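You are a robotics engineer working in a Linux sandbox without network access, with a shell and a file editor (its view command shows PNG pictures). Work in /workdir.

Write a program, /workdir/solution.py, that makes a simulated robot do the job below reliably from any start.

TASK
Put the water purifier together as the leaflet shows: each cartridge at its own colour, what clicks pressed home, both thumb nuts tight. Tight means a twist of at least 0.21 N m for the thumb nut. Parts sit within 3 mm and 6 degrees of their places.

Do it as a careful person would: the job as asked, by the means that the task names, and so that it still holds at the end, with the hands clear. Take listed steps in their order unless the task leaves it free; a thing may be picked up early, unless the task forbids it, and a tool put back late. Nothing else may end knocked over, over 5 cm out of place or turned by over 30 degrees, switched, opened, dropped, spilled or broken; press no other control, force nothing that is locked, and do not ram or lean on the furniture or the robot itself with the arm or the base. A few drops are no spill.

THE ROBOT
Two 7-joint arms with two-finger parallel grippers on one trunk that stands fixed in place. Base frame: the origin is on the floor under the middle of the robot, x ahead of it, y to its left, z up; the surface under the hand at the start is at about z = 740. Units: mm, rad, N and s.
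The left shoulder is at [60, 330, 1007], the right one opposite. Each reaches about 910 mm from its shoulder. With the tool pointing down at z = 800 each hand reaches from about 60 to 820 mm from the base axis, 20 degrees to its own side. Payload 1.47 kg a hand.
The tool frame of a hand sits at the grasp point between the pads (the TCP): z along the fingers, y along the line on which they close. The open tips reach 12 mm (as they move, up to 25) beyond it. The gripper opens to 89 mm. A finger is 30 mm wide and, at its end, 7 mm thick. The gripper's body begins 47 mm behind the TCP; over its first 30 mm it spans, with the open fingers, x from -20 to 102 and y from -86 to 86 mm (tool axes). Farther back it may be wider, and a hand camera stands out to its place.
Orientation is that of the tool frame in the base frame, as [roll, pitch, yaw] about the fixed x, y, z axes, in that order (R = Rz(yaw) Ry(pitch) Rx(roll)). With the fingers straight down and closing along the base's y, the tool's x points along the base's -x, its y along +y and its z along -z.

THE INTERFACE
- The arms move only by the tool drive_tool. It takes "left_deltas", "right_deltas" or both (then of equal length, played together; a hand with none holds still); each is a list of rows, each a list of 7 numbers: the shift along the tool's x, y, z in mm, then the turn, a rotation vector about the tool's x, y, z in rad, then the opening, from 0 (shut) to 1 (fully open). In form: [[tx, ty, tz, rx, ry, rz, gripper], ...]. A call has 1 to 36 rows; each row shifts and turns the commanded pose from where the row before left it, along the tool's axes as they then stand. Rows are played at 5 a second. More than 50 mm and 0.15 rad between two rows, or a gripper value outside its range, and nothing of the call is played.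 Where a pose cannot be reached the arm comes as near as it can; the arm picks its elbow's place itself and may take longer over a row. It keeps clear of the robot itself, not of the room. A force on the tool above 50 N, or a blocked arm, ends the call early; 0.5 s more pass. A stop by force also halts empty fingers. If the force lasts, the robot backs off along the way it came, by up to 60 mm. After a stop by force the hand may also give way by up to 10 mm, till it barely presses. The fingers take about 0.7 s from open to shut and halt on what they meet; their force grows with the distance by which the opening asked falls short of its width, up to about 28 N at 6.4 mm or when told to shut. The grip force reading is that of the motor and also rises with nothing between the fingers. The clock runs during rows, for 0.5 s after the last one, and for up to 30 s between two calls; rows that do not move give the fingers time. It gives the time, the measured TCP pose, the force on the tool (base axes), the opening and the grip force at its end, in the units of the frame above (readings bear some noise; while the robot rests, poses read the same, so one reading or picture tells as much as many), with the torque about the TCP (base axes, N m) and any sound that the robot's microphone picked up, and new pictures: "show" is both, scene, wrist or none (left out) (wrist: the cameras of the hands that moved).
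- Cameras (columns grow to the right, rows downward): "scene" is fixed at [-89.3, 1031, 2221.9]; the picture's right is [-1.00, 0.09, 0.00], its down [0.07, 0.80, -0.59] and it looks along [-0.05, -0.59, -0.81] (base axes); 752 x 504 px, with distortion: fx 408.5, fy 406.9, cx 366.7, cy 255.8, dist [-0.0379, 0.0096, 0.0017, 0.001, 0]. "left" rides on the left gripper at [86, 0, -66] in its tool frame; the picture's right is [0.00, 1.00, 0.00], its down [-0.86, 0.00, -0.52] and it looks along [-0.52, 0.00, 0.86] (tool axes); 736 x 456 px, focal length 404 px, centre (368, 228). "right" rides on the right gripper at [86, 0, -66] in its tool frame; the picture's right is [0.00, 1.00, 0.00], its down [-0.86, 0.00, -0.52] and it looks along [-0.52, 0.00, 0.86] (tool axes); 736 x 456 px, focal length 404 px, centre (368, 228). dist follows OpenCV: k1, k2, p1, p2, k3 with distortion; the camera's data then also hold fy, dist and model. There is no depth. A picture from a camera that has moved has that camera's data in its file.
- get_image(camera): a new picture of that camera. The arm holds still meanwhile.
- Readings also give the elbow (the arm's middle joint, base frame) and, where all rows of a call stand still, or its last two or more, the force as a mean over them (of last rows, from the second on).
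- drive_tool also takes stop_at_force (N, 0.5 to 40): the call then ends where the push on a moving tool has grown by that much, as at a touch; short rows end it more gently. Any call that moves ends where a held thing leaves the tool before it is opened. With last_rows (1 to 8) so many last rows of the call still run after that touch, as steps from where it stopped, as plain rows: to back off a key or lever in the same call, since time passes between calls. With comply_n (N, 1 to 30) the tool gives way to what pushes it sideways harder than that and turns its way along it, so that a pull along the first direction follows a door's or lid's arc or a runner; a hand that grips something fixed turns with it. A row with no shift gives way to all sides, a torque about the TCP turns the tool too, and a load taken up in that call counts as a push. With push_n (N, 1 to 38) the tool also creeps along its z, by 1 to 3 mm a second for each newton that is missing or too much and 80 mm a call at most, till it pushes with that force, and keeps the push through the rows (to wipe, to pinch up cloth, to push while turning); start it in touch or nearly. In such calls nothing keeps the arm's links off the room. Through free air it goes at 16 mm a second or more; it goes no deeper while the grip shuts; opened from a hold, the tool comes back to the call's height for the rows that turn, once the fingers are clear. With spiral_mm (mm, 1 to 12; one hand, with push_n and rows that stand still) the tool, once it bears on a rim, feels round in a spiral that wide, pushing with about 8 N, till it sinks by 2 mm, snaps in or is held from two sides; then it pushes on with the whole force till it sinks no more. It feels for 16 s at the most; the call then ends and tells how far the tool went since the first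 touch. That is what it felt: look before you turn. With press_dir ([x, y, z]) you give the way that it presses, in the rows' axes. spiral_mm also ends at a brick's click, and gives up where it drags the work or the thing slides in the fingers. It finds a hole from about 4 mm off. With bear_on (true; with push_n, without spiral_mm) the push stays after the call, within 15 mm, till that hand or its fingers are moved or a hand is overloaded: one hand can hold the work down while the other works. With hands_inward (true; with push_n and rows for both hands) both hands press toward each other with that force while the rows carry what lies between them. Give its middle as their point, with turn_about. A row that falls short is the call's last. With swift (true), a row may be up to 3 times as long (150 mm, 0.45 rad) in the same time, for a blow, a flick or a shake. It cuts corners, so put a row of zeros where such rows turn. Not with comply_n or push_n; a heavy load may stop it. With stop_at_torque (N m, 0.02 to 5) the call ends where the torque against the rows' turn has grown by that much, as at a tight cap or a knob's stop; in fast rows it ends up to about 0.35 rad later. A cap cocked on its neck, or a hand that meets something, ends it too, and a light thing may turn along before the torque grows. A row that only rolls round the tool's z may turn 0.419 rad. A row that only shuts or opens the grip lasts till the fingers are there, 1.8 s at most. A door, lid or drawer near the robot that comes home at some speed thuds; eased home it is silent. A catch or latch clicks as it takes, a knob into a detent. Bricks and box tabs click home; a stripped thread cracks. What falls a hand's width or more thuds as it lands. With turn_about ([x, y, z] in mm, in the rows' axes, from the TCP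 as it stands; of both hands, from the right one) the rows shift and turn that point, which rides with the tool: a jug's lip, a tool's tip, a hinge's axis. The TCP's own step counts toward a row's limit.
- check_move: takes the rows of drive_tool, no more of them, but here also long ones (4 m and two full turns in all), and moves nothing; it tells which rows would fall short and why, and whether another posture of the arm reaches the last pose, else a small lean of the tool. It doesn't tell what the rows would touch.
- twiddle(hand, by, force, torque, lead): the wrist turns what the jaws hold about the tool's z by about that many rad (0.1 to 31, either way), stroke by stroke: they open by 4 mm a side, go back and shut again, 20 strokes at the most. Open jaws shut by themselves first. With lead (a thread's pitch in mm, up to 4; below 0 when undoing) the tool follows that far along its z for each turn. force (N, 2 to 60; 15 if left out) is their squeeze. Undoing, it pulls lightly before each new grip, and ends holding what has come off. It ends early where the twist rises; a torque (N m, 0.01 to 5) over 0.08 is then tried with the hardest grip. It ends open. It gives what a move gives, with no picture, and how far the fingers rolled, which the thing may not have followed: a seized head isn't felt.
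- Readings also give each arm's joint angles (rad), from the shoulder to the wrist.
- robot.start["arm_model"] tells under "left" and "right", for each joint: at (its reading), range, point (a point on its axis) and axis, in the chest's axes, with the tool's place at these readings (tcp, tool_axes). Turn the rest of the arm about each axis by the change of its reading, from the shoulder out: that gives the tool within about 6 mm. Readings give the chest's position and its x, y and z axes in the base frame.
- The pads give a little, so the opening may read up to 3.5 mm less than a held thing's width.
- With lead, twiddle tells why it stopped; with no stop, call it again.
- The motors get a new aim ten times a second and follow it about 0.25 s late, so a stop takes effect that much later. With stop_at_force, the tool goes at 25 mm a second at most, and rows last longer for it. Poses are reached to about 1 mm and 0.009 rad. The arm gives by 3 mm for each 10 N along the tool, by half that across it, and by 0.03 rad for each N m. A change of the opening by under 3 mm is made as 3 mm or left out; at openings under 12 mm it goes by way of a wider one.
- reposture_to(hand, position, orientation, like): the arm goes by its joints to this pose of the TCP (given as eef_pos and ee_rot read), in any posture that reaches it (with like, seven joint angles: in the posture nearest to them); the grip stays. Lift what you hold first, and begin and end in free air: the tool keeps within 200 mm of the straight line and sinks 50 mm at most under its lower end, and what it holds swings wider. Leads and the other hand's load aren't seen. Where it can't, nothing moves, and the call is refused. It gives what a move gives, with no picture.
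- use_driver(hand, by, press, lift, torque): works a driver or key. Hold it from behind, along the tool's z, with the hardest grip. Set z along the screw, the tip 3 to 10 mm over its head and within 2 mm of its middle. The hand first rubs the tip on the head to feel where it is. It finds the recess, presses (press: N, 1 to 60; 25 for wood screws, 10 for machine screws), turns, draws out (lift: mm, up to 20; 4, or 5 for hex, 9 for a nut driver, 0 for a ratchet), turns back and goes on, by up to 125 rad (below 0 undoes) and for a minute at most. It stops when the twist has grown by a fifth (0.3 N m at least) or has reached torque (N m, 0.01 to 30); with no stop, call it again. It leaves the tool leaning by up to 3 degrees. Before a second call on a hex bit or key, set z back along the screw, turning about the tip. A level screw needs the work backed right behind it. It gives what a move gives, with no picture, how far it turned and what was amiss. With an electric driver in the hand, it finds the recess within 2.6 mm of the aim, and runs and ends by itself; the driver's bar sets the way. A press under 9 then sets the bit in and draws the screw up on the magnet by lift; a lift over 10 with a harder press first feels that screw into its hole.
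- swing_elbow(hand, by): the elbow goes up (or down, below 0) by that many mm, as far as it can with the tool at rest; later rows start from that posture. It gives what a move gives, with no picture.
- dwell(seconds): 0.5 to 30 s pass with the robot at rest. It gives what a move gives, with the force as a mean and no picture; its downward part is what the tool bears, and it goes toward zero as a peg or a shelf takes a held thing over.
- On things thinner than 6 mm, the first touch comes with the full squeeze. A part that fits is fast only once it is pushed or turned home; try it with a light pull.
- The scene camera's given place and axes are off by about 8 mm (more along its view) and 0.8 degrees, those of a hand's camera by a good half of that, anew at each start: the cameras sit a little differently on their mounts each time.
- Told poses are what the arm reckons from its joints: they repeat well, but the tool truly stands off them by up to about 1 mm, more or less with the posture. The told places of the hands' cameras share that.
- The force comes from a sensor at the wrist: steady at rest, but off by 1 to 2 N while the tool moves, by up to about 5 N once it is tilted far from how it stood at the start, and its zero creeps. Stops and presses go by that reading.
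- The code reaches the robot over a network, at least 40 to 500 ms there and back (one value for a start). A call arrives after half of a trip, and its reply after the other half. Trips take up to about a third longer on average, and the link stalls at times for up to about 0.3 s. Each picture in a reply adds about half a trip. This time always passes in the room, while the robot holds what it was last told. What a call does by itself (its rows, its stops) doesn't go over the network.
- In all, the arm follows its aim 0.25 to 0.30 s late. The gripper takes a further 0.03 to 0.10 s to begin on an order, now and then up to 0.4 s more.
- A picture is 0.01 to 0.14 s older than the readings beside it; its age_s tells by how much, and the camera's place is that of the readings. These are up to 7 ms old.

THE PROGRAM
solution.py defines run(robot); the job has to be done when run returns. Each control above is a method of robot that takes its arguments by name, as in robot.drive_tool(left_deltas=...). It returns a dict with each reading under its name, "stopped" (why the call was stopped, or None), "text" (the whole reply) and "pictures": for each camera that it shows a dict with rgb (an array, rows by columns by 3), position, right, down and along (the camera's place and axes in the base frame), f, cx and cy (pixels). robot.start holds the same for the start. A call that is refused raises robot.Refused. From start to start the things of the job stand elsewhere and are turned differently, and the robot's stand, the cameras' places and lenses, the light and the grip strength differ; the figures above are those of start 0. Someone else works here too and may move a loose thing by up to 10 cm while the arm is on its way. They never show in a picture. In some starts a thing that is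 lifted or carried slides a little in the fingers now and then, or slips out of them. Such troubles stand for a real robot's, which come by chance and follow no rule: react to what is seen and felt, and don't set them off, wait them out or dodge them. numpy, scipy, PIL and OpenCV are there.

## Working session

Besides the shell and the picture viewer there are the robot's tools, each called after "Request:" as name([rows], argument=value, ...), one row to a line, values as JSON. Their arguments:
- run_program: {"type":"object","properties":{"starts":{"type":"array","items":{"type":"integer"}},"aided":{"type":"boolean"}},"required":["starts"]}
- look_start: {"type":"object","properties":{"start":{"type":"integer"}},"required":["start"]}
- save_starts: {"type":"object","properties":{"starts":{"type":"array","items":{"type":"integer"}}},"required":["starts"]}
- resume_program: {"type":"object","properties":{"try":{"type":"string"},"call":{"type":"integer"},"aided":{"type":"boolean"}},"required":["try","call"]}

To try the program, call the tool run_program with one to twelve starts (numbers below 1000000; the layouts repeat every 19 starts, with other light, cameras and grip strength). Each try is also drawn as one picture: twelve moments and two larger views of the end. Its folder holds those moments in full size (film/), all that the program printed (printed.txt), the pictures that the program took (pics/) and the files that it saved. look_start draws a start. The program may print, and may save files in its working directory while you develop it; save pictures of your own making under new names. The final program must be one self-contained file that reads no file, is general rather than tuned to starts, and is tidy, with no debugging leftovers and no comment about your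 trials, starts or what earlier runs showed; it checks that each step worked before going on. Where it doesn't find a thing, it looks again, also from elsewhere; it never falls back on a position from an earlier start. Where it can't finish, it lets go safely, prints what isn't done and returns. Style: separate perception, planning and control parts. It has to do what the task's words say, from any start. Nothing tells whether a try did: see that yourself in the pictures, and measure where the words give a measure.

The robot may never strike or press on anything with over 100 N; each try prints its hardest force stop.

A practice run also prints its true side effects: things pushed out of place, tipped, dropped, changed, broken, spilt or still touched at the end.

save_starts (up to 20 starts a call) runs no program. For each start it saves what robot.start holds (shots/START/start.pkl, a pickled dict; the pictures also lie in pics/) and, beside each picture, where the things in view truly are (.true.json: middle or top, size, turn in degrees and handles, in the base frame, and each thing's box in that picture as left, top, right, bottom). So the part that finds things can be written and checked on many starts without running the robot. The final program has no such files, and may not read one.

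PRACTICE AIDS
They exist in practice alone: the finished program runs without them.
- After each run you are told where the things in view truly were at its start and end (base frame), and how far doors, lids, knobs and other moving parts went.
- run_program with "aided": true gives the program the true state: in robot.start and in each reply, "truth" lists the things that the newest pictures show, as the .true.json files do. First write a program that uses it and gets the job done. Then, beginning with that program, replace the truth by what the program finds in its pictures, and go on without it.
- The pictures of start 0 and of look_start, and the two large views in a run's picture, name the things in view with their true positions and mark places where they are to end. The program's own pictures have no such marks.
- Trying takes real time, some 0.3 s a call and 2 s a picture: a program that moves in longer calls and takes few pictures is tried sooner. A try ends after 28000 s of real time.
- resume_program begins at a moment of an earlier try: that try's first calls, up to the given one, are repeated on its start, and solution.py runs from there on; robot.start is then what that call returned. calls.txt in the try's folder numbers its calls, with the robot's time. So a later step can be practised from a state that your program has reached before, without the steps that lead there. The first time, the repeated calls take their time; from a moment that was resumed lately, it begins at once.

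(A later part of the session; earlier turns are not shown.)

Request:
run_program(starts=[43,44,46,47,48,49,50])

```text
start 43: the program ran to its end; ended at 848 s after 427 calls; force stops 0; side effects: none; picture: runs/030_start43/film.png
truly, at the start (base frame, mm): clamp bar middle [755.0, -85.0, 764.0], turned -90.0 degrees; drip grid middle [501.0, -379.0, 759.0], turned -131.0 degrees; sediment cartridge middle [695.0, 235.0, 799.0], turned -90.0 degrees; carbon cartridge middle [602.0, 134.0, 772.0], turned -14.0 degrees; membrane cartridge middle [587.0, 266.0, 772.0], turned -15.0 degrees; mineral cartridge middle [691.0, 174.0, 772.0], turned 49.0 degrees; link piece middle [736.0, -357.0, 759.0], turned -15.0 degrees; link piece middle [772.0, -421.0, 759.0], turned -177.0 degrees; thumb nut middle [442.0, 191.0, 747.0], turned 25.0 degrees; thumb nut middle [525.0, 301.0, 756.0], turned 75.0 degrees; spout middle [605.0, -400.0, 800.0], turned -90.0 degrees; flow knob middle [649.0, -404.0, 760.0], turned -149.0 degrees; purifier base middle [608.0, -85.0, 823.0], turned -90.0 degrees; brown purifier board middle [655.0, -85.0, 751.0], turned -90.0 degrees; blue shorts middle [620.0, 441.0, 777.0], its own corners (two of the hem, then the upper outer ends) [[609.0, 396.0, 745.0], [739.0, 405.0, 745.0], [738.0, 509.0, 750.0], [589.0, 535.0, 746.0]], the middle of its top edge [695.0, 462.0, 745.0], 18% lying open; washing basket middle [640.0, 448.0, 780.0], turned 0.0 degrees
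truly, at the end (base frame, mm): clamp bar middle [646.0, -85.0, 874.0], turned -90.0 degrees; drip grid middle [566.0, -130.0, 771.0], turned 90.0 degrees; sediment cartridge middle [646.0, 4.0, 812.0], turned 25.0 degrees; carbon cartridge middle [646.0, -56.0, 811.0], turned -176.0 degrees; membrane cartridge middle [646.0, -116.0, 812.0], turned 118.0 degrees; mineral cartridge middle [645.0, -176.0, 811.0], turned -143.0 degrees; link piece middle [646.0, -26.0, 861.0], turned 90.0 degrees; link piece middle [645.0, -146.0, 861.0], turned -90.0 degrees; thumb nut middle [646.0, 54.0, 885.0], turned 62.0 degrees; thumb nut middle [645.0, -226.0, 885.0], turned -147.0 degrees; spout middle [565.0, -173.0, 814.0], turned -90.0 degrees; flow knob middle [566.0, 5.0, 778.0], turned 17.0 degrees
truly, parts that move: hall end sliding door slides from 660 (shut) to 0 (open) mm: 0 at the start, 0 to 0 on the way, 0 at the end; rice bin lever slides from 0 (shut) to 40 (open) mm: -0 at the start, -0 to -0 on the way, -0 at the end
Setback: stopped (right hand): the held thing left the tool; the comma
Setback: the fingers did not close on the thumb nut
The purifier is put together. cpu 60

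start 44: the program ran to its end; ended at 1036 s after 416 calls; force stops 0; side effects: none; picture: runs/030_start44/film.png
truly, at the start (base frame, mm): clamp bar middle [755.0, 65.0, 764.0], turned -90.0 degrees; drip grid middle [524.0, -266.0, 759.0], turned 117.0 degrees; sediment cartridge middle [695.0, 385.0, 799.0], turned -90.0 degrees; carbon cartridge middle [605.0, 300.0, 799.0], turned -90.0 degrees; membrane cartridge middle [605.0, 385.0, 799.0], turned -90.0 degrees; mineral cartridge middle [694.0, 273.0, 772.0], turned -27.0 degrees; link piece middle [772.0, -308.0, 759.0], turned 146.0 degrees; link piece middle [712.0, -210.0, 759.0], turned -12.0 degrees; thumb nut middle [434.0, 231.0, 747.0], turned -161.0 degrees; thumb nut middle [539.0, 335.0, 756.0], turned 46.0 degrees; spout middle [605.0, -250.0, 800.0], turned -90.0 degrees; flow knob middle [666.0, -316.0, 760.0], turned -95.0 degrees; purifier base middle [609.0, 65.0, 823.0], turned -90.0 degrees
truly, at the end (base frame, mm): clamp bar middle [649.0, 66.0, 874.0], turned -91.0 degrees; drip grid middle [568.0, 22.0, 771.0], turned 89.0 degrees; sediment cartridge middle [649.0, 155.0, 812.0], turned 123.0 degrees; carbon cartridge middle [648.0, 95.0, 811.0], turned -91.0 degrees; membrane cartridge middle [648.0, 35.0, 811.0], turned -27.0 degrees; mineral cartridge middle [647.0, -25.0, 811.0], turned -168.0 degrees; link piece middle [648.0, 125.0, 861.0], turned -90.0 degrees; link piece middle [647.0, 5.0, 861.0], turned 89.0 degrees; thumb nut middle [646.0, -75.0, 885.0], turned 3.0 degrees; thumb nut middle [649.0, 205.0, 885.0], turned -80.0 degrees; spout middle [567.0, -21.0, 814.0], turned -91.0 degrees; flow knob middle [569.0, 156.0, 778.0],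 turned -21.0 degrees
truly, parts that move: hall end sliding door slides from 660 (shut) to 0 (open) mm: 0 at the start, 0 to 0 on the way, 0 at the end
The purifier is put together. cpu 52

start 46: the program ran to its end; ended at 1031 s after 439 calls; force stops 0; side effects: none; picture: runs/030_start46/film.png
truly, at the start (base frame, mm): clamp bar middle [805.0, 15.0, 764.0], turned -90.0 degrees; drip grid middle [549.0, -269.0, 759.0], turned -139.0 degrees; sediment cartridge middle [742.0, 375.0, 772.0], turned 89.0 degrees; carbon cartridge middle [685.0, 263.0, 772.0], turned -1.0 degrees; membrane cartridge middle [569.0, 339.0, 772.0], turned 14.0 degrees; mineral cartridge middle [745.0, 250.0, 799.0], turned -90.0 degrees; link piece middle [738.0, -405.0, 757.0], turned -157.0 degrees; link piece middle [723.0, -282.0, 759.0], turned -180.0 degrees; thumb nut middle [388.0, 171.0, 747.0], turned 18.0 degrees; thumb nut middle [528.0, 404.0, 753.0], turned -121.0 degrees; spout middle [655.0, -300.0, 801.0], turned -90.0 degrees; flow knob middle [828.0, -248.0, 760.0], turned -25.0 degrees; purifier base middle [659.0, 15.0, 823.0], turned -90.0 degrees; blue shorts middle [669.0, 542.0, 777.0], its own corners (two of the hem, then the upper outer ends) [[659.0, 496.0, 745.0], [789.0, 505.0, 745.0], [787.0, 610.0, 750.0], [639.0, 635.0, 746.0]], the middle of its top edge [745.0, 562.0, 745.0], 18% lying open
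truly, at the end (base frame, mm): clamp bar middle [696.0, 14.0, 874.0], turned -90.0 degrees; drip grid middle [616.0, -29.0, 771.0], turned -90.0 degrees; sediment cartridge middle [696.0, 105.0, 811.0], turned 179.0 degrees; carbon cartridge middle [696.0, 45.0, 811.0], turned -174.0 degrees; membrane cartridge middle [696.0, -15.0, 812.0], turned 82.0 degrees; mineral cartridge middle [696.0, -75.0, 812.0], turned -97.0 degrees; link piece middle [696.0, -45.0, 861.0], turned -90.0 degrees; link piece middle [696.0, 75.0, 861.0], turned 90.0 degrees; thumb nut middle [696.0, 155.0, 885.0], turned 24.0 degrees; thumb nut middle [696.0, -125.0, 885.0], turned -37.0 degrees; spout middle [616.0, -72.0, 814.0], turned -90.0 degrees; flow knob middle [616.0, 105.0, 778.0], turned -54.0 degrees
truly, parts that move: hall end sliding door slides from 660 (shut) to 0 (open) mm: 0 at the start, 0 to 0 on the way, 0 at the end; rice bin lever slides from 0 (shut) to 40 (open) mm: -0 at the start, -0 to -0 on the way, -0 at the end
The purifier is put together. cpu 50

start 47: the program ran to its end; ended at 1048 s after 507 calls; force stops 0; side effects: none; picture: runs/030_start47/film.png
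truly, at the start (base frame, mm): clamp bar middle [755.0, 15.0, 764.0], turned -90.0 degrees; drip grid middle [493.0, -313.0, 759.0], turned 20.0 degrees; sediment cartridge middle [695.0, 335.0, 799.0], turned -90.0 degrees; carbon cartridge middle [605.0, 250.0, 799.0], turned -90.0 degrees; membrane cartridge middle [593.0, 366.0, 772.0], turned -5.0 degrees; mineral cartridge middle [695.0, 250.0, 799.0], turned -90.0 degrees; link piece middle [766.0, -226.0, 759.0], turned -179.0 degrees; link piece middle [760.0, -402.0, 757.0], turned -17.0 degrees; thumb nut middle [548.0, 220.0, 756.0], turned -162.0 degrees; thumb nut middle [402.0, 355.0, 747.0], turned 27.0 degrees; spout middle [605.0, -300.0, 800.0], turned -90.0 degrees; flow knob middle [760.0, -318.0, 760.0], turned -127.0 degrees; purifier base middle [609.0, 15.0, 823.0], turned -90.0 degrees; brown purifier board middle [655.0, 15.0, 751.0], turned -90.0 degrees
truly, at the end (base frame, mm): clamp bar middle [646.0, 16.0, 874.0], turned -90.0 degrees; drip grid middle [566.0, -31.0, 771.0], turned -90.0 degrees; sediment cartridge middle [646.0, 105.0, 811.0], turned 148.0 degrees; carbon cartridge middle [646.0, 45.0, 812.0], turned 9.0 degrees; membrane cartridge middle [646.0, -15.0, 811.0], turned -3.0 degrees; mineral cartridge middle [646.0, -75.0, 811.0], turned -43.0 degrees; link piece middle [646.0, -45.0, 861.0], turned -90.0 degrees; link piece middle [646.0, 75.0, 861.0], turned 90.0 degrees; thumb nut middle [646.0, 155.0, 885.0], turned -133.0 degrees; thumb nut middle [646.0, -125.0, 885.0], turned 148.0 degrees; spout middle [566.0, -73.0, 814.0], turned -90.0 degrees; flow knob middle [566.0, 105.0, 778.0], turned -137.0 degrees
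truly, parts that move: rice bin lever slides from 0 (shut) to 40 (open) mm: -0 at the start, -0 to -0 on the way, -0 at the end; hall end sliding door slides from 660 (shut) to 0 (open) mm: 0 at the start, 0 to 0 on the way, 0 at the end
DRAG bar left cost 7.5 lean 25 from [808.93  63.   803.49] by [-42.43 
Setback: the bar would not go in
The purifier is put together. cpu 90

start 48: the program ran to its end; ended at 820 s after 396 calls; force stops 0; side effects: none; picture: runs/030_start48/film.png
truly, at the start (base frame, mm): clamp bar middle [755.0, 15.0, 764.0], turned -90.0 degrees; drip grid middle [502.0, -246.0, 759.0], turned 153.0 degrees; sediment cartridge middle [695.0, 335.0, 799.0], turned -90.0 degrees; carbon cartridge middle [612.0, 296.0, 772.0], turned -109.0 degrees; membrane cartridge middle [618.0, 390.0, 772.0], turned -149.0 degrees; mineral cartridge middle [648.0, 215.0, 772.0], turned -130.0 degrees; link piece middle [777.0, -236.0, 759.0], turned -19.0 degrees; link piece middle [670.0, -225.0, 759.0], turned -90.0 degrees; thumb nut middle [388.0, 232.0, 747.0], turned -66.0 degrees; thumb nut middle [441.0, 366.0, 747.0], turned 3.0 degrees; spout middle [605.0, -300.0, 801.0], turned -90.0 degrees; flow knob middle [722.0, -364.0, 760.0], turned 52.0 degrees; purifier base middle [609.0, 15.0, 823.0], turned -90.0 degrees; brown purifier board middle [655.0, 15.0, 751.0], turned -90.0 degrees
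truly, at the end (base frame, mm): clamp bar middle [646.0, 15.0, 874.0], turned -90.0 degrees; drip grid middle [565.0, -30.0, 771.0], turned 90.0 degrees; sediment cartridge middle [646.0, 104.0, 812.0], turned 107.0 degrees; carbon cartridge middle [646.0, 45.0, 811.0], turned -129.0 degrees; membrane cartridge middle [646.0, -16.0, 812.0], turned 104.0 degrees; mineral cartridge middle [646.0, -75.0, 811.0], turned 133.0 degrees; link piece middle [646.0, 75.0, 861.0], turned 90.0 degrees; link piece middle [646.0, -45.0, 861.0], turned 90.0 degrees; thumb nut middle [646.0, 155.0, 885.0], turned -82.0 degrees; thumb nut middle [646.0, -125.0, 885.0], turned 131.0 degrees; spout middle [566.0, -73.0, 814.0], turned -90.0 degrees; flow knob middle [566.0, 105.0, 778.0], turned -123.0 degrees
truly, parts that move: rice bin lever slides from 0 (shut) to 40 (open) mm: -0 at the start, -0 to -0 on the way, -0 at the end; hall end sliding door slides from 660 (shut) to 0 (open) mm: 0 at the start, 0 to 0 on the way, 0 at the end
The purifier is put together. cpu 65

start 49: the program ran to its end; ended at 807 s after 397 calls; force stops 0; side effects: none; picture: runs/030_start49/film.png
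truly, at the start (base frame, mm): clamp bar middle [755.0, -35.0, 764.0], turned -90.0 degrees; drip grid middle [507.0, -383.0, 759.0], turned -37.0 degrees; sediment cartridge middle [695.0, 285.0, 799.0], turned -90.0 degrees; carbon cartridge middle [628.0, 193.0, 772.0], turned 163.0 degrees; membrane cartridge middle [547.0, 284.0, 772.0], turned 86.0 degrees; mineral cartridge middle [695.0, 200.0, 799.0], turned -90.0 degrees; link piece middle [658.0, -307.0, 759.0], turned -66.0 degrees; link piece middle [765.0, -438.0, 759.0], turned 84.0 degrees; thumb nut middle [400.0, 168.0, 747.0], turned 58.0 degrees; thumb nut middle [419.0, 258.0, 747.0], turned 97.0 degrees; spout middle [605.0, -350.0, 800.0], turned -90.0 degrees; flow knob middle [660.0, -404.0, 760.0], turned -35.0 degrees; purifier base middle [608.0, -35.0, 823.0], turned -90.0 degrees; brown purifier board middle [655.0, -35.0, 751.0], turned -90.0 degrees
truly, at the end (base frame, mm): clamp bar middle [647.0, -36.0, 874.0], turned -90.0 degrees; drip grid middle [566.0, -81.0, 771.0], turned -90.0 degrees; sediment cartridge middle [646.0, 55.0, 811.0], turned 42.0 degrees; carbon cartridge middle [646.0, -6.0, 812.0], turned 140.0 degrees; membrane cartridge middle [646.0, -65.0, 812.0], turned 131.0 degrees; mineral cartridge middle [646.0, -125.0, 812.0], turned -32.0 degrees; link piece middle [646.0, 25.0, 861.0], turned -89.0 degrees; link piece middle [646.0, -95.0, 861.0], turned 89.0 degrees; thumb nut middle [646.0, -175.0, 885.0], turned -91.0 degrees; thumb nut middle [646.0, 105.0, 885.0], turned 87.0 degrees; spout middle [566.0, -123.0, 814.0], turned -90.0 degrees; flow knob middle [566.0, 55.0, 778.0], turned 69.0 degrees
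Setback: stopped (right hand): the held thing left the tool; the comma
The purifier is put together. cpu 46

start 50: the program ran to its end; ended at 893 s after 377 calls; force stops 0; side effects: none; picture: runs/030_start50/film.png
truly, at the start (base frame, mm): clamp bar middle [755.0, 15.0, 764.0], turned -90.0 degrees; drip grid middle [494.0, -275.0, 759.0], turned 135.0 degrees; sediment cartridge middle [695.0, 335.0, 799.0], turned -90.0 degrees; carbon cartridge middle [582.0, 221.0, 772.0], turned 57.0 degrees; membrane cartridge middle [619.0, 347.0, 772.0], turned 94.0 degrees; mineral cartridge middle [685.0, 224.0, 772.0], turned -19.0 degrees; link piece middle [679.0, -363.0, 759.0], turned -132.0 degrees; link piece middle [727.0, -222.0, 759.0], turned 34.0 degrees; thumb nut middle [442.0, 207.0, 747.0], turned 51.0 degrees; thumb nut middle [488.0, 319.0, 756.0], turned -168.0 degrees; spout middle [605.0, -300.0, 800.0], turned -90.0 degrees; flow knob middle [789.0, -336.0, 760.0], turned 135.0 degrees
truly, at the end (base frame, mm): clamp bar middle [646.0, 15.0, 874.0], turned -90.0 degrees; drip grid middle [566.0, -29.0, 771.0], turned -90.0 degrees; sediment cartridge middle [646.0, 105.0, 812.0], turned 59.0 degrees; carbon cartridge middle [646.0, 45.0, 812.0], turned -113.0 degrees; membrane cartridge middle [646.0, -15.0, 811.0], turned -44.0 degrees; mineral cartridge middle [646.0, -75.0, 812.0], turned 147.0 degrees; link piece middle [646.0, -45.0, 861.0], turned 90.0 degrees; link piece middle [646.0, 75.0, 861.0], turned 89.0 degrees; thumb nut middle [646.0, -125.0, 885.0], turned 19.0 degrees; thumb nut middle [646.0, 155.0, 885.0], turned -105.0 degrees; spout middle [566.0, -72.0, 814.0], turned -90.0 degrees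; flow knob middle [566.0, 105.0, 778.0], turned 115.0 degrees
truly, parts that move: hall end sliding door slides from 660 (shut) to 0 (open) mm: 0 at the start, 0 to 0 on the way, 0 at the end
The purifier is put together. cpu 42
```

```bash
cd /workdir && ls && cp sol.py bak/sol_030.py && wc -l src/*.py && cat ov.sh lg.sh f.sh mk.sh build.sh
```

```text
__pycache__
ba0.py
ba1.npy
ba1.py
ba2.py
bak
build.sh
c6.pkl
c6.py
cal.pkl
data
devlib.py
devtail.py
dv.py
e1.py
ed.py
f.sh
fb.py
fs.py
kin.py
lg.sh
mk.sh
mont.py
o1.txt
o2.txt
ov.sh
p1.py
pics
pr.sh
prof
rect.py
runs
sc
shots
show.py
sol.py
solution.py
src
st.py
start0
survey_script.py
sv.py
t1.py
t10.py
t11.py
t12.py
t13.py
t14.py
t15.py
t16.py
t17.py
t18.py
t19.py
t2.py
t20.py
t21.py
t22.py
t23.py
t24.py
t25.py
t26.py
t27.py
t28.py
t29.py
t3.py
t30.py
t31.py
t4.py
t5.py
t6.py
t7.py
t8.py
t9.py
tab.py
tk.py
tri.py
v
   211 src/a_geometry.py
   183 src/b_kit.py
   245 src/c_sight.py
   484 src/d_scene.py
   489 src/e_plan.py
   659 src/f_control.py
  2271 total
#!/bin/bash
# ov.sh RUN_start : overview with call numbers
awk '/^ *#/{n=$1} /^MOVE|^Setb|^CHECK.*fitted False|^TIGHT|^DRAG|^Not done|^The pur|Error|  find /{print n,$0}' runs/$1*/log.txt | sed -e 's/ cpu.*//;s/cartridge/c./;s/\.[0-9][0-9]\( \|\]\)/\1/g' | bash f.sh ${2:-120}
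#!/bin/bash
# lg.sh RUN from to
awk -v a=$2 -v b=$3 '{ if ($1 ~ /^#/) n=substr($1,2)+0; if (n>=a && n<=b) print }' runs/$1*/log.txt | sed -e "s/'//g" -e 's/left_d/L/;s/right_/R/' -e 's/stopped (\(left\|right\) hand): //' -e 's/; the commanded pose is now the measured one//' -e 's/the force on the tool changed by as much as was asked/FORCE/' -e 's/ q  \[\]//;s/ \[\]$//' -e 's/\.0\b//g' -e 's/, /,/g' | cut -c1-${4:-210}
sed -e "s/'//g" -e 's/left_d/L/;s/right_/R/' -e 's/stopped (\(left\|right\) hand): //' -e 's/; the commanded pose.*\(heard[^]]*\)/ \1/' -e 's/; the commanded pose.*//' -e 's/the force on the tool changed by as much as was asked/FORCE/' -e 's/ q  \[\]//;s/ \[\]$//' -e 's/\.0\b//g' -e 's/, /,/g' -e 's/ (\(left\|right\) hand)//' | sed -e "s/array//g" -e "s/  */ /g" | cut -c1-${1:-200}
#!/bin/bash
# dev build: ./mk.sh [state.pkl]
cd /workdir; ./build.sh; cat sol.py devtail.py > solution.py
if [ -n "$1" ]; then echo "RESUME='/workdir/$1'" >> solution.py; else echo "RESUME=None" >> solution.py; fi
python -m pyflakes sol.py 2>/dev/null; python -c "import solution"
#!/bin/bash
cd /workdir && cat src/*.py > sol.py
```

```bash
cd /workdir && ./ov.sh 030_start47 160
```

```text
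#26 find yellow c. True [694 334 798] up [-0. -0. 1.] agree 0.79
#26 find green c. True [604 249 798] up [-0. 0. 1.] agree 0.86
#26 find blue c. True [592 365 771.3 ] up [ 1. -0 -0. ] agree 0.82
#26 find red c. True [694.9 249 798] up [-0. 0. 1.] agree 0.83
#26 find knob True [ 759 -318 759] up [ 0. -0. 1.] agree 0.96
#26 find bar True [754 13.9 763] up [ 0. -0. 1.] agree 1.00
#26 find grid True [ 492 -314 757.7 ] up [-0. 0. 1.] agree 0.95
#26 find link True [ 765 -226 758] up [0. 0. 1.] agree 0.85
#26 find link True [ 760 -402 755] up [0 0.1 0] agree 0.95
#26 find spout True [ 604 -301.2 799] up [-0. -0 1. ] agree 0.80
#26 find thumb nut True [547 219 755] up [ 0. -0. 1.] agree 0.85
#26 find thumb nut True [401 353 749] up [-0 0 1. ] agree 0.79
#26 MOVE green c. left goal cost 0+0+0 lean 0 0 from [604 249 798] to [644 43 760]
#44 MOVE yellow c. left goal cost 0+0+0 lean 0 0 from [694 334 798] to [644 104 760.2 ]
#63 MOVE red c. left goal cost 0+0+0.1 lean 10 10 from [694.9 249 798] to [645 -75 759]
#82 MOVE blue c. left stage cost 2+1.8+6.9 lean 32 58 from [592 365 771.3 ] to [380. -60. 739]
#100 MOVE blue c. left goal cost 0+0+0 lean 1 0 from [380 -59 790] to [645 -16 760.3 ]
#118 MOVE link right goal cost 0+0+0.4 lean 10 10 from [ 765 -226 758] to [645 -44 850]
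#139 MOVE link right goal cost 0+0.2+0.4 lean 22 20 from [ 760 -402 755] to [646 73 849]
#161 MOVE bar left goal cost 1.7+0.4+0.5 lean 22 20 from [754 13.9 763] to [646 13 870]
#182 CHECK bar clicked False fitted False
#182 MOVE bar left goal cost 0+0.4+0.3 lean 1 0 from [646 13 871] to [646 13.7 871]
#200 CHECK bar clicked False fitted False
#200 MOVE bar left goal cost 0+0.3+0.3 lean 1 0 from [645 12 870] to [645 13 870]
#203 find bar False 
#210 find bar True [808 63. 803] up [ 0 -0 0] agree 0.77
#210 DRAG bar left cost 7.5 lean 25 from [808 63. 803] by [-42 42 0. ]
#214 find bar False 
#219 find bar False 
#219 find bar False 
#231 find bar True [640 21 887] up [-0 0 0] agree 0.94
#231 MOVE bar left goal cost 0+0.5+1.1 lean 34 32 from [640 21 887] to [645 13 870]
#235 find bar False 
#241 find bar False 
#244 find bar True [646 13 874] up [0.3 0 0] agree 0.81
#244 MOVE bar right goal cost 0+0.8+0.4 lean 27 20 from [646 13 874] to [645 13 870]
#275 Setback: the bar would not go in
#294 find bar True [378 41 742. ] up [-0. -0. 1.] agree 0.90
#294 MOVE bar left goal cost 3+0+0.1 lean 10 10 from [378 41 742. ] to [645 13 869]
#313 MOVE thumb nut left goal cost 0+0+0 lean 0 0 from [547 219 755] to [645 153 876]
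#375 TIGHT True
#375 MOVE thumb nut left goal cost 0+0.1+1.1 lean 19 20 from [401 353 749] to [ 644 -125 876]
#437 TIGHT True
#437 MOVE knob right goal cost 0+0+0.5 lean 10 10 from [ 759 -318 759] to [566. 103 766]
#455 MOVE grid right goal cost 0+0+0.8 lean 0 0 from [ 492 -314 757.7 ] to [566 -31 760]
#474 MOVE spout right goal cost 0+0+0 lean 3 0 from [ 604 -301.2 799] to [ 566 -106 760]
#507 The purifier is put together.
```

```bash
cd /workdir && cat src/a_geometry.py src/b_kit.py
```

```text
"""Puts the water purifier together.

The file has five parts: geometry, the kit's shapes, perception, planning and control.
Units are mm, rad, N and s. A pose is a 4 x 4 matrix in the robot's base frame.
"""
import contextlib
import functools
import itertools
import re

import cv2
import numpy as np
from scipy.ndimage import distance_transform_edt, gaussian_filter1d, map_coordinates, maximum_filter1d
from scipy.spatial import ConvexHull
from scipy.spatial.transform import Rotation

# ======================================================================================
# Geometry
# ======================================================================================

EX, EY, EZ = np.eye(3)
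SIDES = ("left", "right")
norm = np.linalg.norm
rad = np.radians


def unit(v):
    return v / (norm(v, axis=-1, keepdims=True) + 1e-12)


def turn(vector):
    return Rotation.from_rotvec(vector).as_matrix()


def turn_vector(rotation):
    return Rotation.from_matrix(rotation).as_rotvec()


def frame(position=(0, 0, 0), rotation=np.eye(3)):
    """A pose, or a stack of poses."""
    position, rotation = np.asarray(position, float), np.asarray(rotation, float)
    pose = np.zeros(np.broadcast_shapes(position.shape[:-1], rotation.shape[:-2]) + (4, 4))
    pose[..., :3, :3], pose[..., :3, 3], pose[..., 3, 3] = rotation, position, 1
    return pose


def spin(vector):
    return frame(rotation=turn(vector))


def inverse(pose):
    back = np.swapaxes(pose[..., :3, :3], -1, -2)
    return frame(-(back @ pose[..., :3, 3:])[..., 0], back)


def place(pose, points):
    """Points given in the frame of a pose (or of each of a stack), in the outer frame."""
    if np.ndim(points) == 1:
        return pose[..., :3, :3] @ points + pose[..., :3, 3]
    return points @ np.swapaxes(pose[..., :3, :3], -1, -2) + pose[..., None, :3, 3]


def shifted(pose, shift):
    return frame(pose[..., :3, 3] + shift, pose[..., :3, :3])


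def turned(pose, vector, about):
    """The pose turned about a point, both given in the outer frame."""
    return frame(about) @ spin(vector) @ frame(-np.asarray(about)) @ pose


def shortest_turn(start, end):
    """The rotation vector that takes one direction to another."""
    axis = np.cross(start, end)
    if norm(axis) < 1e-9:
        axis = np.cross(start, [0.3, 0.5, 0.8])
    return unit(axis) * np.arccos(np.clip(start @ end, -1, 1))


def heading(pose):
    return np.arctan2(pose[1, 0], pose[0, 0])


def backed(tool, distance):
    """A tool's pose drawn back along its fingers."""
    return tool @ frame(-distance * EZ)


def gap(a, b):
    """Distance and angle between two poses."""
    return norm(a[:3, 3] - b[:3, 3]), norm(turn_vector(a[:3, :3].T @ b[:3, :3]))


def between(a, b, step, angle_step):
    """Evenly spaced poses on the straight way from a to b, without a."""
    distance, angle = gap(a, b)
    count = int(max(1, np.ceil(distance / step), np.ceil(angle / angle_step)))
    share = np.arange(1, count + 1)[:, None] / count
    vector = turn_vector(a[:3, :3].T @ b[:3, :3])
    return frame(a[:3, 3] + share * (b[:3, 3] - a[:3, 3]), a[:3, :3] @ turn(share * vector))


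def box(x, y, z):
    return np.array(list(itertools.product(x, y, z)), float)


def ring(radius, z, centre=(0, 0), count=32):
    angle = np.arange(count) * 2 * np.pi / count
    return np.c_[centre[0] + radius * np.cos(angle), centre[1] + radius * np.sin(angle),
                 np.full(count, z)]


def lathe(profile, centre=(0, 0), count=32):
    return np.vstack([ring(radius, z, centre, count) for radius, z in profile])


def rectangle(x, y, z):
    return box(x, y, [z])[[0, 1, 3, 2]]


class Solid:
    """A convex body, perhaps with convex hollows. `shows` says which of its edges can be
    matched in a picture: "all", "outline", "flanks" (its rounded sides alone) or "none"."""

    def __init__(self, points, paint=-1, shows="all", hollows=()):
        hull = ConvexHull(points)
        self.paint, self.shows, self.hollows = paint, shows, [Solid(h) for h in hollows]
        self.corners = points[hull.vertices]
        self.planes = np.unique(hull.equations.round(5) + 0.0, axis=0)
        self.centre = (points.min(0) + points.max(0)) / 2
        self.radius = norm(points - self.centre, axis=1).max()
        normals = hull.equations[:, :3]
        self.edges = [(points[corner[k - 1]], points[corner[k - 2]], normals[face], normals[other])
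                      for face, corner in enumerate(hull.simplices)
                      for k, other in enumerate(hull.neighbors[face])
                      if other > face and normals[face] @ normals[other] < 0.99995]

    def distance(self, points):
        """How far points are outside at least; below zero inside. Hollows count as filled."""
        return (points @ self.planes[:, :3].T + self.planes[:, 3]).max(-1)

    def contains(self, points, depth):
        """Which points lie at least so deep in the material."""
        return np.all([self.distance(points) < -depth,
                       *[hollow.distance(points) > depth for hollow in self.hollows]], 0)

    def span(self, starts, eye, grow):
        """Where the lines from the starts to the eye enter and leave, as shares of the way."""
        height = starts @ self.planes[:, :3].T + self.planes[:, 3] - grow
        rise = (eye - starts) @ self.planes[:, :3].T
        share = -height / np.where(abs(rise) < 1e-9, 1e-9, rise)
        return (np.where(rise <= -1e-9, share, 0).max(1).clip(0, None),
                np.where(rise > -1e-9, share, 1).min(1).clip(None, 1))

    def hides(self, points, eye, grow):
        hidden = np.zeros(len(points), bool)
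        way = unit(points - eye)
        near = norm(np.cross(self.centre - eye, way), axis=1) < self.radius + abs(grow) * 2
        if near.any():
            enter, leave = self.span(points[near], eye, grow)
            hit = enter < leave
            for hollow in self.hollows:
                first, last = hollow.span(points[near], eye, -grow)
                hit &= (first > enter) | (last < leave)
            hidden[near] = hit
        return hidden


class Shape:
    """Solids and marks (a closed line and its normals), with sample points on all edges.
    Faint marks show in some lights only. Small features, which tell one end or side from
    the other, get a greater weight."""

    def __init__(self, solids, marks=(), faint=(), spacing=3.0):
        self.solids = solids
        self.corners = np.vstack([solid.corners for solid in solids])
        self.centre = (self.corners.min(0) + self.corners.max(0)) / 2
        self.half = self.corners.max(0) - self.centre
        self.radius = norm(self.corners - self.centre, axis=1).max()
        edges = []
        for solid in solids:
            for a, b, n1, n2 in solid.edges:
                sharp = n1 @ n2 < 0.85
                if solid.shows != "none" and not (sharp and solid.shows == "flanks"):
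                    edges.append((a, b, n1, n2, sharp and solid.shows == "all", solid.paint,
                                  False, solid.radius < 9 and solid.shows == "outline"))
        for k, (line, normals) in enumerate([*marks, *faint]):
            small = np.ptp(line, axis=0).max() < 12
            edges += [(a, b, normal, normal, True, -1, k >= len(marks), small) for a, b, normal
                      in zip(line, np.roll(line, 1, 0), np.broadcast_to(normals, line.shape))]
        rows = []
        for a, b, n1, n2, *traits, small in edges:
            count = int(np.ceil(norm(b - a) / spacing))
            rows += [np.r_[a + (b - a) * (k + 0.5) / count, unit(b - a), n1, n2, traits,
                           norm(b - a) / count * (3 if small else 1)] for k in range(count)]
        rows = np.reshape(rows, (-1, 16))
        self.points, self.tangents, self.normals1, self.normals2 = np.split(rows[:, :12], 4, 1)
        self.crease, self.paint, self.faint = rows[:, 12] > 0, rows[:, 13].astype(int), rows[:, 14] > 0
        self.length = rows[:, 15]

    def distance(self, points):
        return np.min([solid.distance(points) for solid in self.solids], 0)

    def hides(self, pose, points, eye, grow):
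        back = inverse(pose)
        points, eye = place(back, points), place(back, eye)
        hidden = np.zeros(len(points), bool)
        near = norm(np.cross(self.centre - eye, unit(points - eye)), axis=1) < self.radius + 4
        if near.any():
            hidden[near] = np.any([s.hides(points[near], eye, grow) for s in self.solids], 0)
        return hidden


# ======================================================================================
# The kit's shapes. A part's frame has its origin under its foot, and z up as it is fitted.
# ======================================================================================

BOARD, TABLE, WHITE, GREY, BLACK, SLATE, YELLOW, GREEN, BLUE, RED, TEAL, SHINY = range(12)
CARTRIDGE_PAINTS = {YELLOW: "yellow", GREEN: "green", BLUE: "blue", RED: "red"}
TABLE_TOP = 740.0
BOARD_THICKNESS = 9.0

SOCKET_YS = (90.0, 30.0, -30.0, -90.0)
LINK_YS = (60.0, -60.0)
POST_YS = (140.0, -140.0)
STEM_XY, TRAY_XY, SPOUT_XY = (-80.0, 90.0), (-80.0, -45.0), (-80.0, -120.0)
PLATE_TOP, BLOCK_TOP, POST_TOP, STUD_TOP = 12.0, 30.0, 122.5, 147.0
SOCKET_DEPTH = 14.0


def around(centre, half):
    return centre - half, centre + half


def rounded_box(x, y, z, edge):
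    """A box with its upper edges taken off."""
    inset = np.array([edge, -edge])
    return np.vstack([box(x, y, (z[0], z[1] - edge)), box(x + inset, y + inset, [z[1]])])


def base_shape():
    sockets = [lathe([(23.6, 10), (23.6, 36)], (0, y), 16) for y in SOCKET_YS]
    solids = [Solid(rounded_box((-117.6, 44.6), (-154.5, 154.5), (2, PLATE_TOP), 2), WHITE, "outline"),
              Solid(box((-36, 36), (-124, 124), (PLATE_TOP, BLOCK_TOP)), hollows=sockets),
              Solid(lathe([(18, PLATE_TOP), (18, 18)], STEM_XY), SLATE, "outline"),
              Solid(lathe([(3.8, 18), (3.8, 27.5)], STEM_XY, 16), shows="none")]
    marks = []
    for (x, y), (dx, dy), wall, top in ((TRAY_XY, (27.6, 38.6), 3.2, 19), (SPOUT_XY, (9.5, 12.6), 5.3, 26)):
        solids.append(Solid(box(around(x, dx + wall), around(y, dy + wall), (PLATE_TOP, top)),
                            hollows=[box(around(x, dx), around(y, dy), (10, top + 5))]))
        marks.append((rectangle(around(x, dx), around(y, dy), top), EZ))
    for y in POST_YS:
        solids += [Solid(lathe([(8, PLATE_TOP), (8, POST_TOP)], (0, y), 16), shows="flanks"),
                   Solid(lathe([(3.9, POST_TOP), (3.9, STUD_TOP - 0.4)], (0, y), 16), shows="outline")]
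    for y in SOCKET_YS:
        marks += [(ring(23.6, BLOCK_TOP, (0, y)), EZ), (ring(11.9, PLATE_TOP + 0.2, (0, y), 24), EZ),
                  (box([-36], around(y, 18), (13.7, 29))[[0, 1, 3, 2]], -EX)]
    return Shape(solids, marks, spacing=5.0)


def cartridge_shape(paint):
    body = lathe([(19.5, 0), (23, 3.5), (23.1, 31), (23.1, 80), (23, 88), (21, 90)])
    nipple = lathe([(4.9, 90), (4.9, 99.3), (3.4, 100.8)], count=16)
    shape = Shape([Solid(body, paint, "outline"), Solid(nipple, SHINY, "outline")],
                  faint=[(ring(19.5, 0), -EZ), (ring(23.1, 31), ring(1, 0)),
                         (ring(23, 88), ring(0.92, 0.38)), (ring(21, 90), EZ)])
    glossy_foot = (shape.points[:, 2] < 31) & ~shape.faint
    shape.paint[glossy_foot] = SHINY
    return shape


def link_shape():
    return Shape([Solid(rounded_box((-11.8, 11.8), (-42.7, 42.7), (0, 20), 1.5), SLATE, "outline")],
                 [(ring(5.3, 0, (0, y), 16), -EZ) for y in (30, -30)],
                 [(box((-5, 5), [s * 42.2], [19.5]), unit(s * EY + 0.2 * EZ)) for s in (1, -1)])


def bar_shape(outlined=True):
    x, y, faces = (-13.1, 13.1), (-153.9, 153.9), ((0, -EZ), (6, EZ))
    return Shape([Solid(box(x, y, (0, 6)), SHINY, "none")],
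                 [(rectangle(x, y, z), up) for z, up in faces if outlined]
                 + [(ring(4.7, z, (0, post), 16), up) for post in POST_YS for z, up in faces], spacing=5.0)


def nut_shape():
    return Shape([Solid(lathe([(14.9, 3.8), (14.9, 14.9)], count=10), BLACK, "outline"),
                  Solid(lathe([(9.3, 0), (9.3, 3.8)], count=20), BLACK, "outline")],
                 [(ring(4, 14.9, count=16), EZ), (ring(4, 0, count=16), -EZ)], spacing=2.0)


def knob_shape():
    return Shape([Solid(lathe([(15.7, 0), (15.7, 19.6), (13.3, 22)]), TEAL, "outline")],
                 [(ring(4.2, 0, count=16), -EZ)])


def grid_shape():
    ribs = [(rectangle((-22.7, 22.7), around(7.72 * k, 1.85), 20.5), EZ) for k in range(-4, 5)]
    return Shape([Solid(box((-26.4, 26.4), (-37.4, 37.4), (0, 18.3)), SLATE)], ribs)


def spout_shape():
    top, reach, first, second = 101.0, 71.0, 19.5, 15.0
    arc = np.linspace(0, np.pi / 2, 5)
    line = [(0, 40, 0),
            *[(first * (1 - np.cos(a)), top - first * (1 - np.sin(a)), a) for a in arc],
            *[(reach - second * (1 - np.sin(a)), top - second * (1 - np.cos(a)), a + np.pi / 2) for a in arc],
            (reach, 77, np.pi)]
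    rings = [place(frame((0, y, z), turn(-a * EX)), ring(4.9, 0, count=16)) for y, z, a in line]
    shape = Shape([Solid(box((-9, 9), (-11.9, 11.9), (0, 40)), SLATE),
                   *[Solid(np.vstack(pair), SHINY, "flanks") for pair in zip(rings, rings[1:])]])
    shape.faint |= shape.points[:, 2] < SOCKET_DEPTH
    return shape


def finger_tip(width):
    """How far the fingers reach beyond the grasp point at an opening."""
    return -30.04 + np.sqrt(55.0 ** 2 - (width / 2 - 8.95) ** 2)


def finger_boxes(width):
    """Pad, back and knuckle of both fingers, as ranges along the tool's axes."""
    half, tip = width / 2, finger_tip(width)
    one = [(15.5, (half, half + 7), (tip - 40, tip)),
           (8.5, (half + 7, half + 14.5), (tip - 48, tip - 7)),
           (14, (half + 2, half + 16), (-50, tip - 40))]
    return [((-x, x), np.multiply(y, sign), z) for x, y, z in one for sign in (1, -1)]


class Kind:
    """A sort of part. `rests` lists the axes of its frame that point up when it lies still,
    the usual one first. `turns` is how many turns about its z leave it the same (0: any)."""

    def __init__(self, name, shape, paint, rests, turns):
        self.name, self.shape, self.paint, self.turns = name, shape, paint, turns
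        self.rests = unit(np.array(rests, float))
        chance = np.random.default_rng(0)
        cloud = chance.uniform(shape.corners.min(0), shape.corners.max(0), (20000, 3))
        depth = np.min([s.distance(cloud) for s in shape.solids if s.paint in (paint, SLATE)], 0)
        self.probes = spread(cloud[depth < -1.2], 48)
        self.middle = shape.solids[0].centre
        self.skin = spread(np.vstack([shape.corners, shape.points]), 70)
        cloud = chance.uniform(shape.corners.min(0) - 10, shape.corners.max(0) + 10, (20000, 3))
        self.shell = spread(cloud[abs(shape.distance(cloud) - 8) < 1], 40)
        slope = [shape.distance(self.shell + axis) - shape.distance(self.shell - axis) for axis in np.eye(3)]
        self.shell_normals = unit(np.transpose(slope))


def spread(points, count):
    """A choice of points that lie far apart."""
    chosen, distance = [], np.full(len(points), np.inf)
    for _ in range(count):
        chosen.append(points[distance.argmax()])
        distance = np.minimum(distance, norm(points - chosen[-1], axis=1))
    return np.array(chosen)


BASE = Kind("base", base_shape(), WHITE, [EZ], 1)
CARTRIDGES = {paint: Kind(name + " cartridge", cartridge_shape(paint), paint, [EZ, EX], 0)
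              for paint, name in CARTRIDGE_PAINTS.items()}
LINK = Kind("link", link_shape(), SLATE, [EZ, -EZ, EX, EY], 2)
BAR = Kind("bar", bar_shape(), SHINY, [EZ], 2)
NUT = Kind("thumb nut", nut_shape(), BLACK, [EZ, -EZ, EX], 0)
KNOB = Kind("knob", knob_shape(), TEAL, [EZ, -EZ, EX], 0)
GRID = Kind("grid", grid_shape(), SLATE, [EZ, -EZ, EX], 2)
SPOUT = Kind("spout", spout_shape(), SHINY, [(0, -0.055, 1), (0, -0.76, 0.65), (1, -0.03, -0.05), (-1, -0.03, -0.05)], 1)

BOARD_SHAPE = Shape([Solid(box((-170, 170), (-410, 410), (-BOARD_THICKNESS, 0)), BOARD, "outline")],
                    spacing=12.0)
SPOUT_HOLDER = Shape([Solid(box((-14.5, 14.5), (-17.5, 17.5), (0, SOCKET_DEPTH)), shows="none",
                            hollows=[box((-9.5, 9.5), (-12.5, 12.5), (-2, 20))])])
BAR_HOLES = bar_shape(outlined=False)
BAR_BLOCKS = Shape([Solid(box((-18, 18), around(y, 7), (-12, 0)), shows="none") for y in (-75, 75)])


class Slot:
    """A place on the base for a part. The part meets its rim `lead` mm above home and is
    pushed in with `force`. Some slots guide their part in, some click, some have a thread."""

    def __init__(self, kind, position, lead, force, guides=False, clicks=False, thread=0.0):
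        self.kind, self.home, self.lead, self.force = kind, frame(position), lead, force
        self.guides, self.clicks, self.thread = guides, clicks, thread
        self.part, self.tight = None, False


def leaflet(socket_paints):
    """The steps of the leaflet in their order, each a list of slots."""
    return [[Slot(CARTRIDGES[paint], (0, y, PLATE_TOP), 18, 30, guides=True, clicks=True)
             for paint, y in zip(socket_paints, SOCKET_YS)],
            [Slot(LINK, (0, y, 102), 11, 30, clicks=True) for y in LINK_YS],
            [Slot(BAR, (0, 0, POST_TOP), STUD_TOP - POST_TOP, 6)],
            [Slot(NUT, (0, y, 128), STUD_TOP - 128, 4, thread=7) for y in POST_YS],
            [Slot(KNOB, (*STEM_XY, 18), 12, 30, guides=True, clicks=True),
             Slot(GRID, (*TRAY_XY, PLATE_TOP), 7, 20)],
            [Slot(SPOUT, (*SPOUT_XY, PLATE_TOP), 14, 30, clicks=True)]]
```

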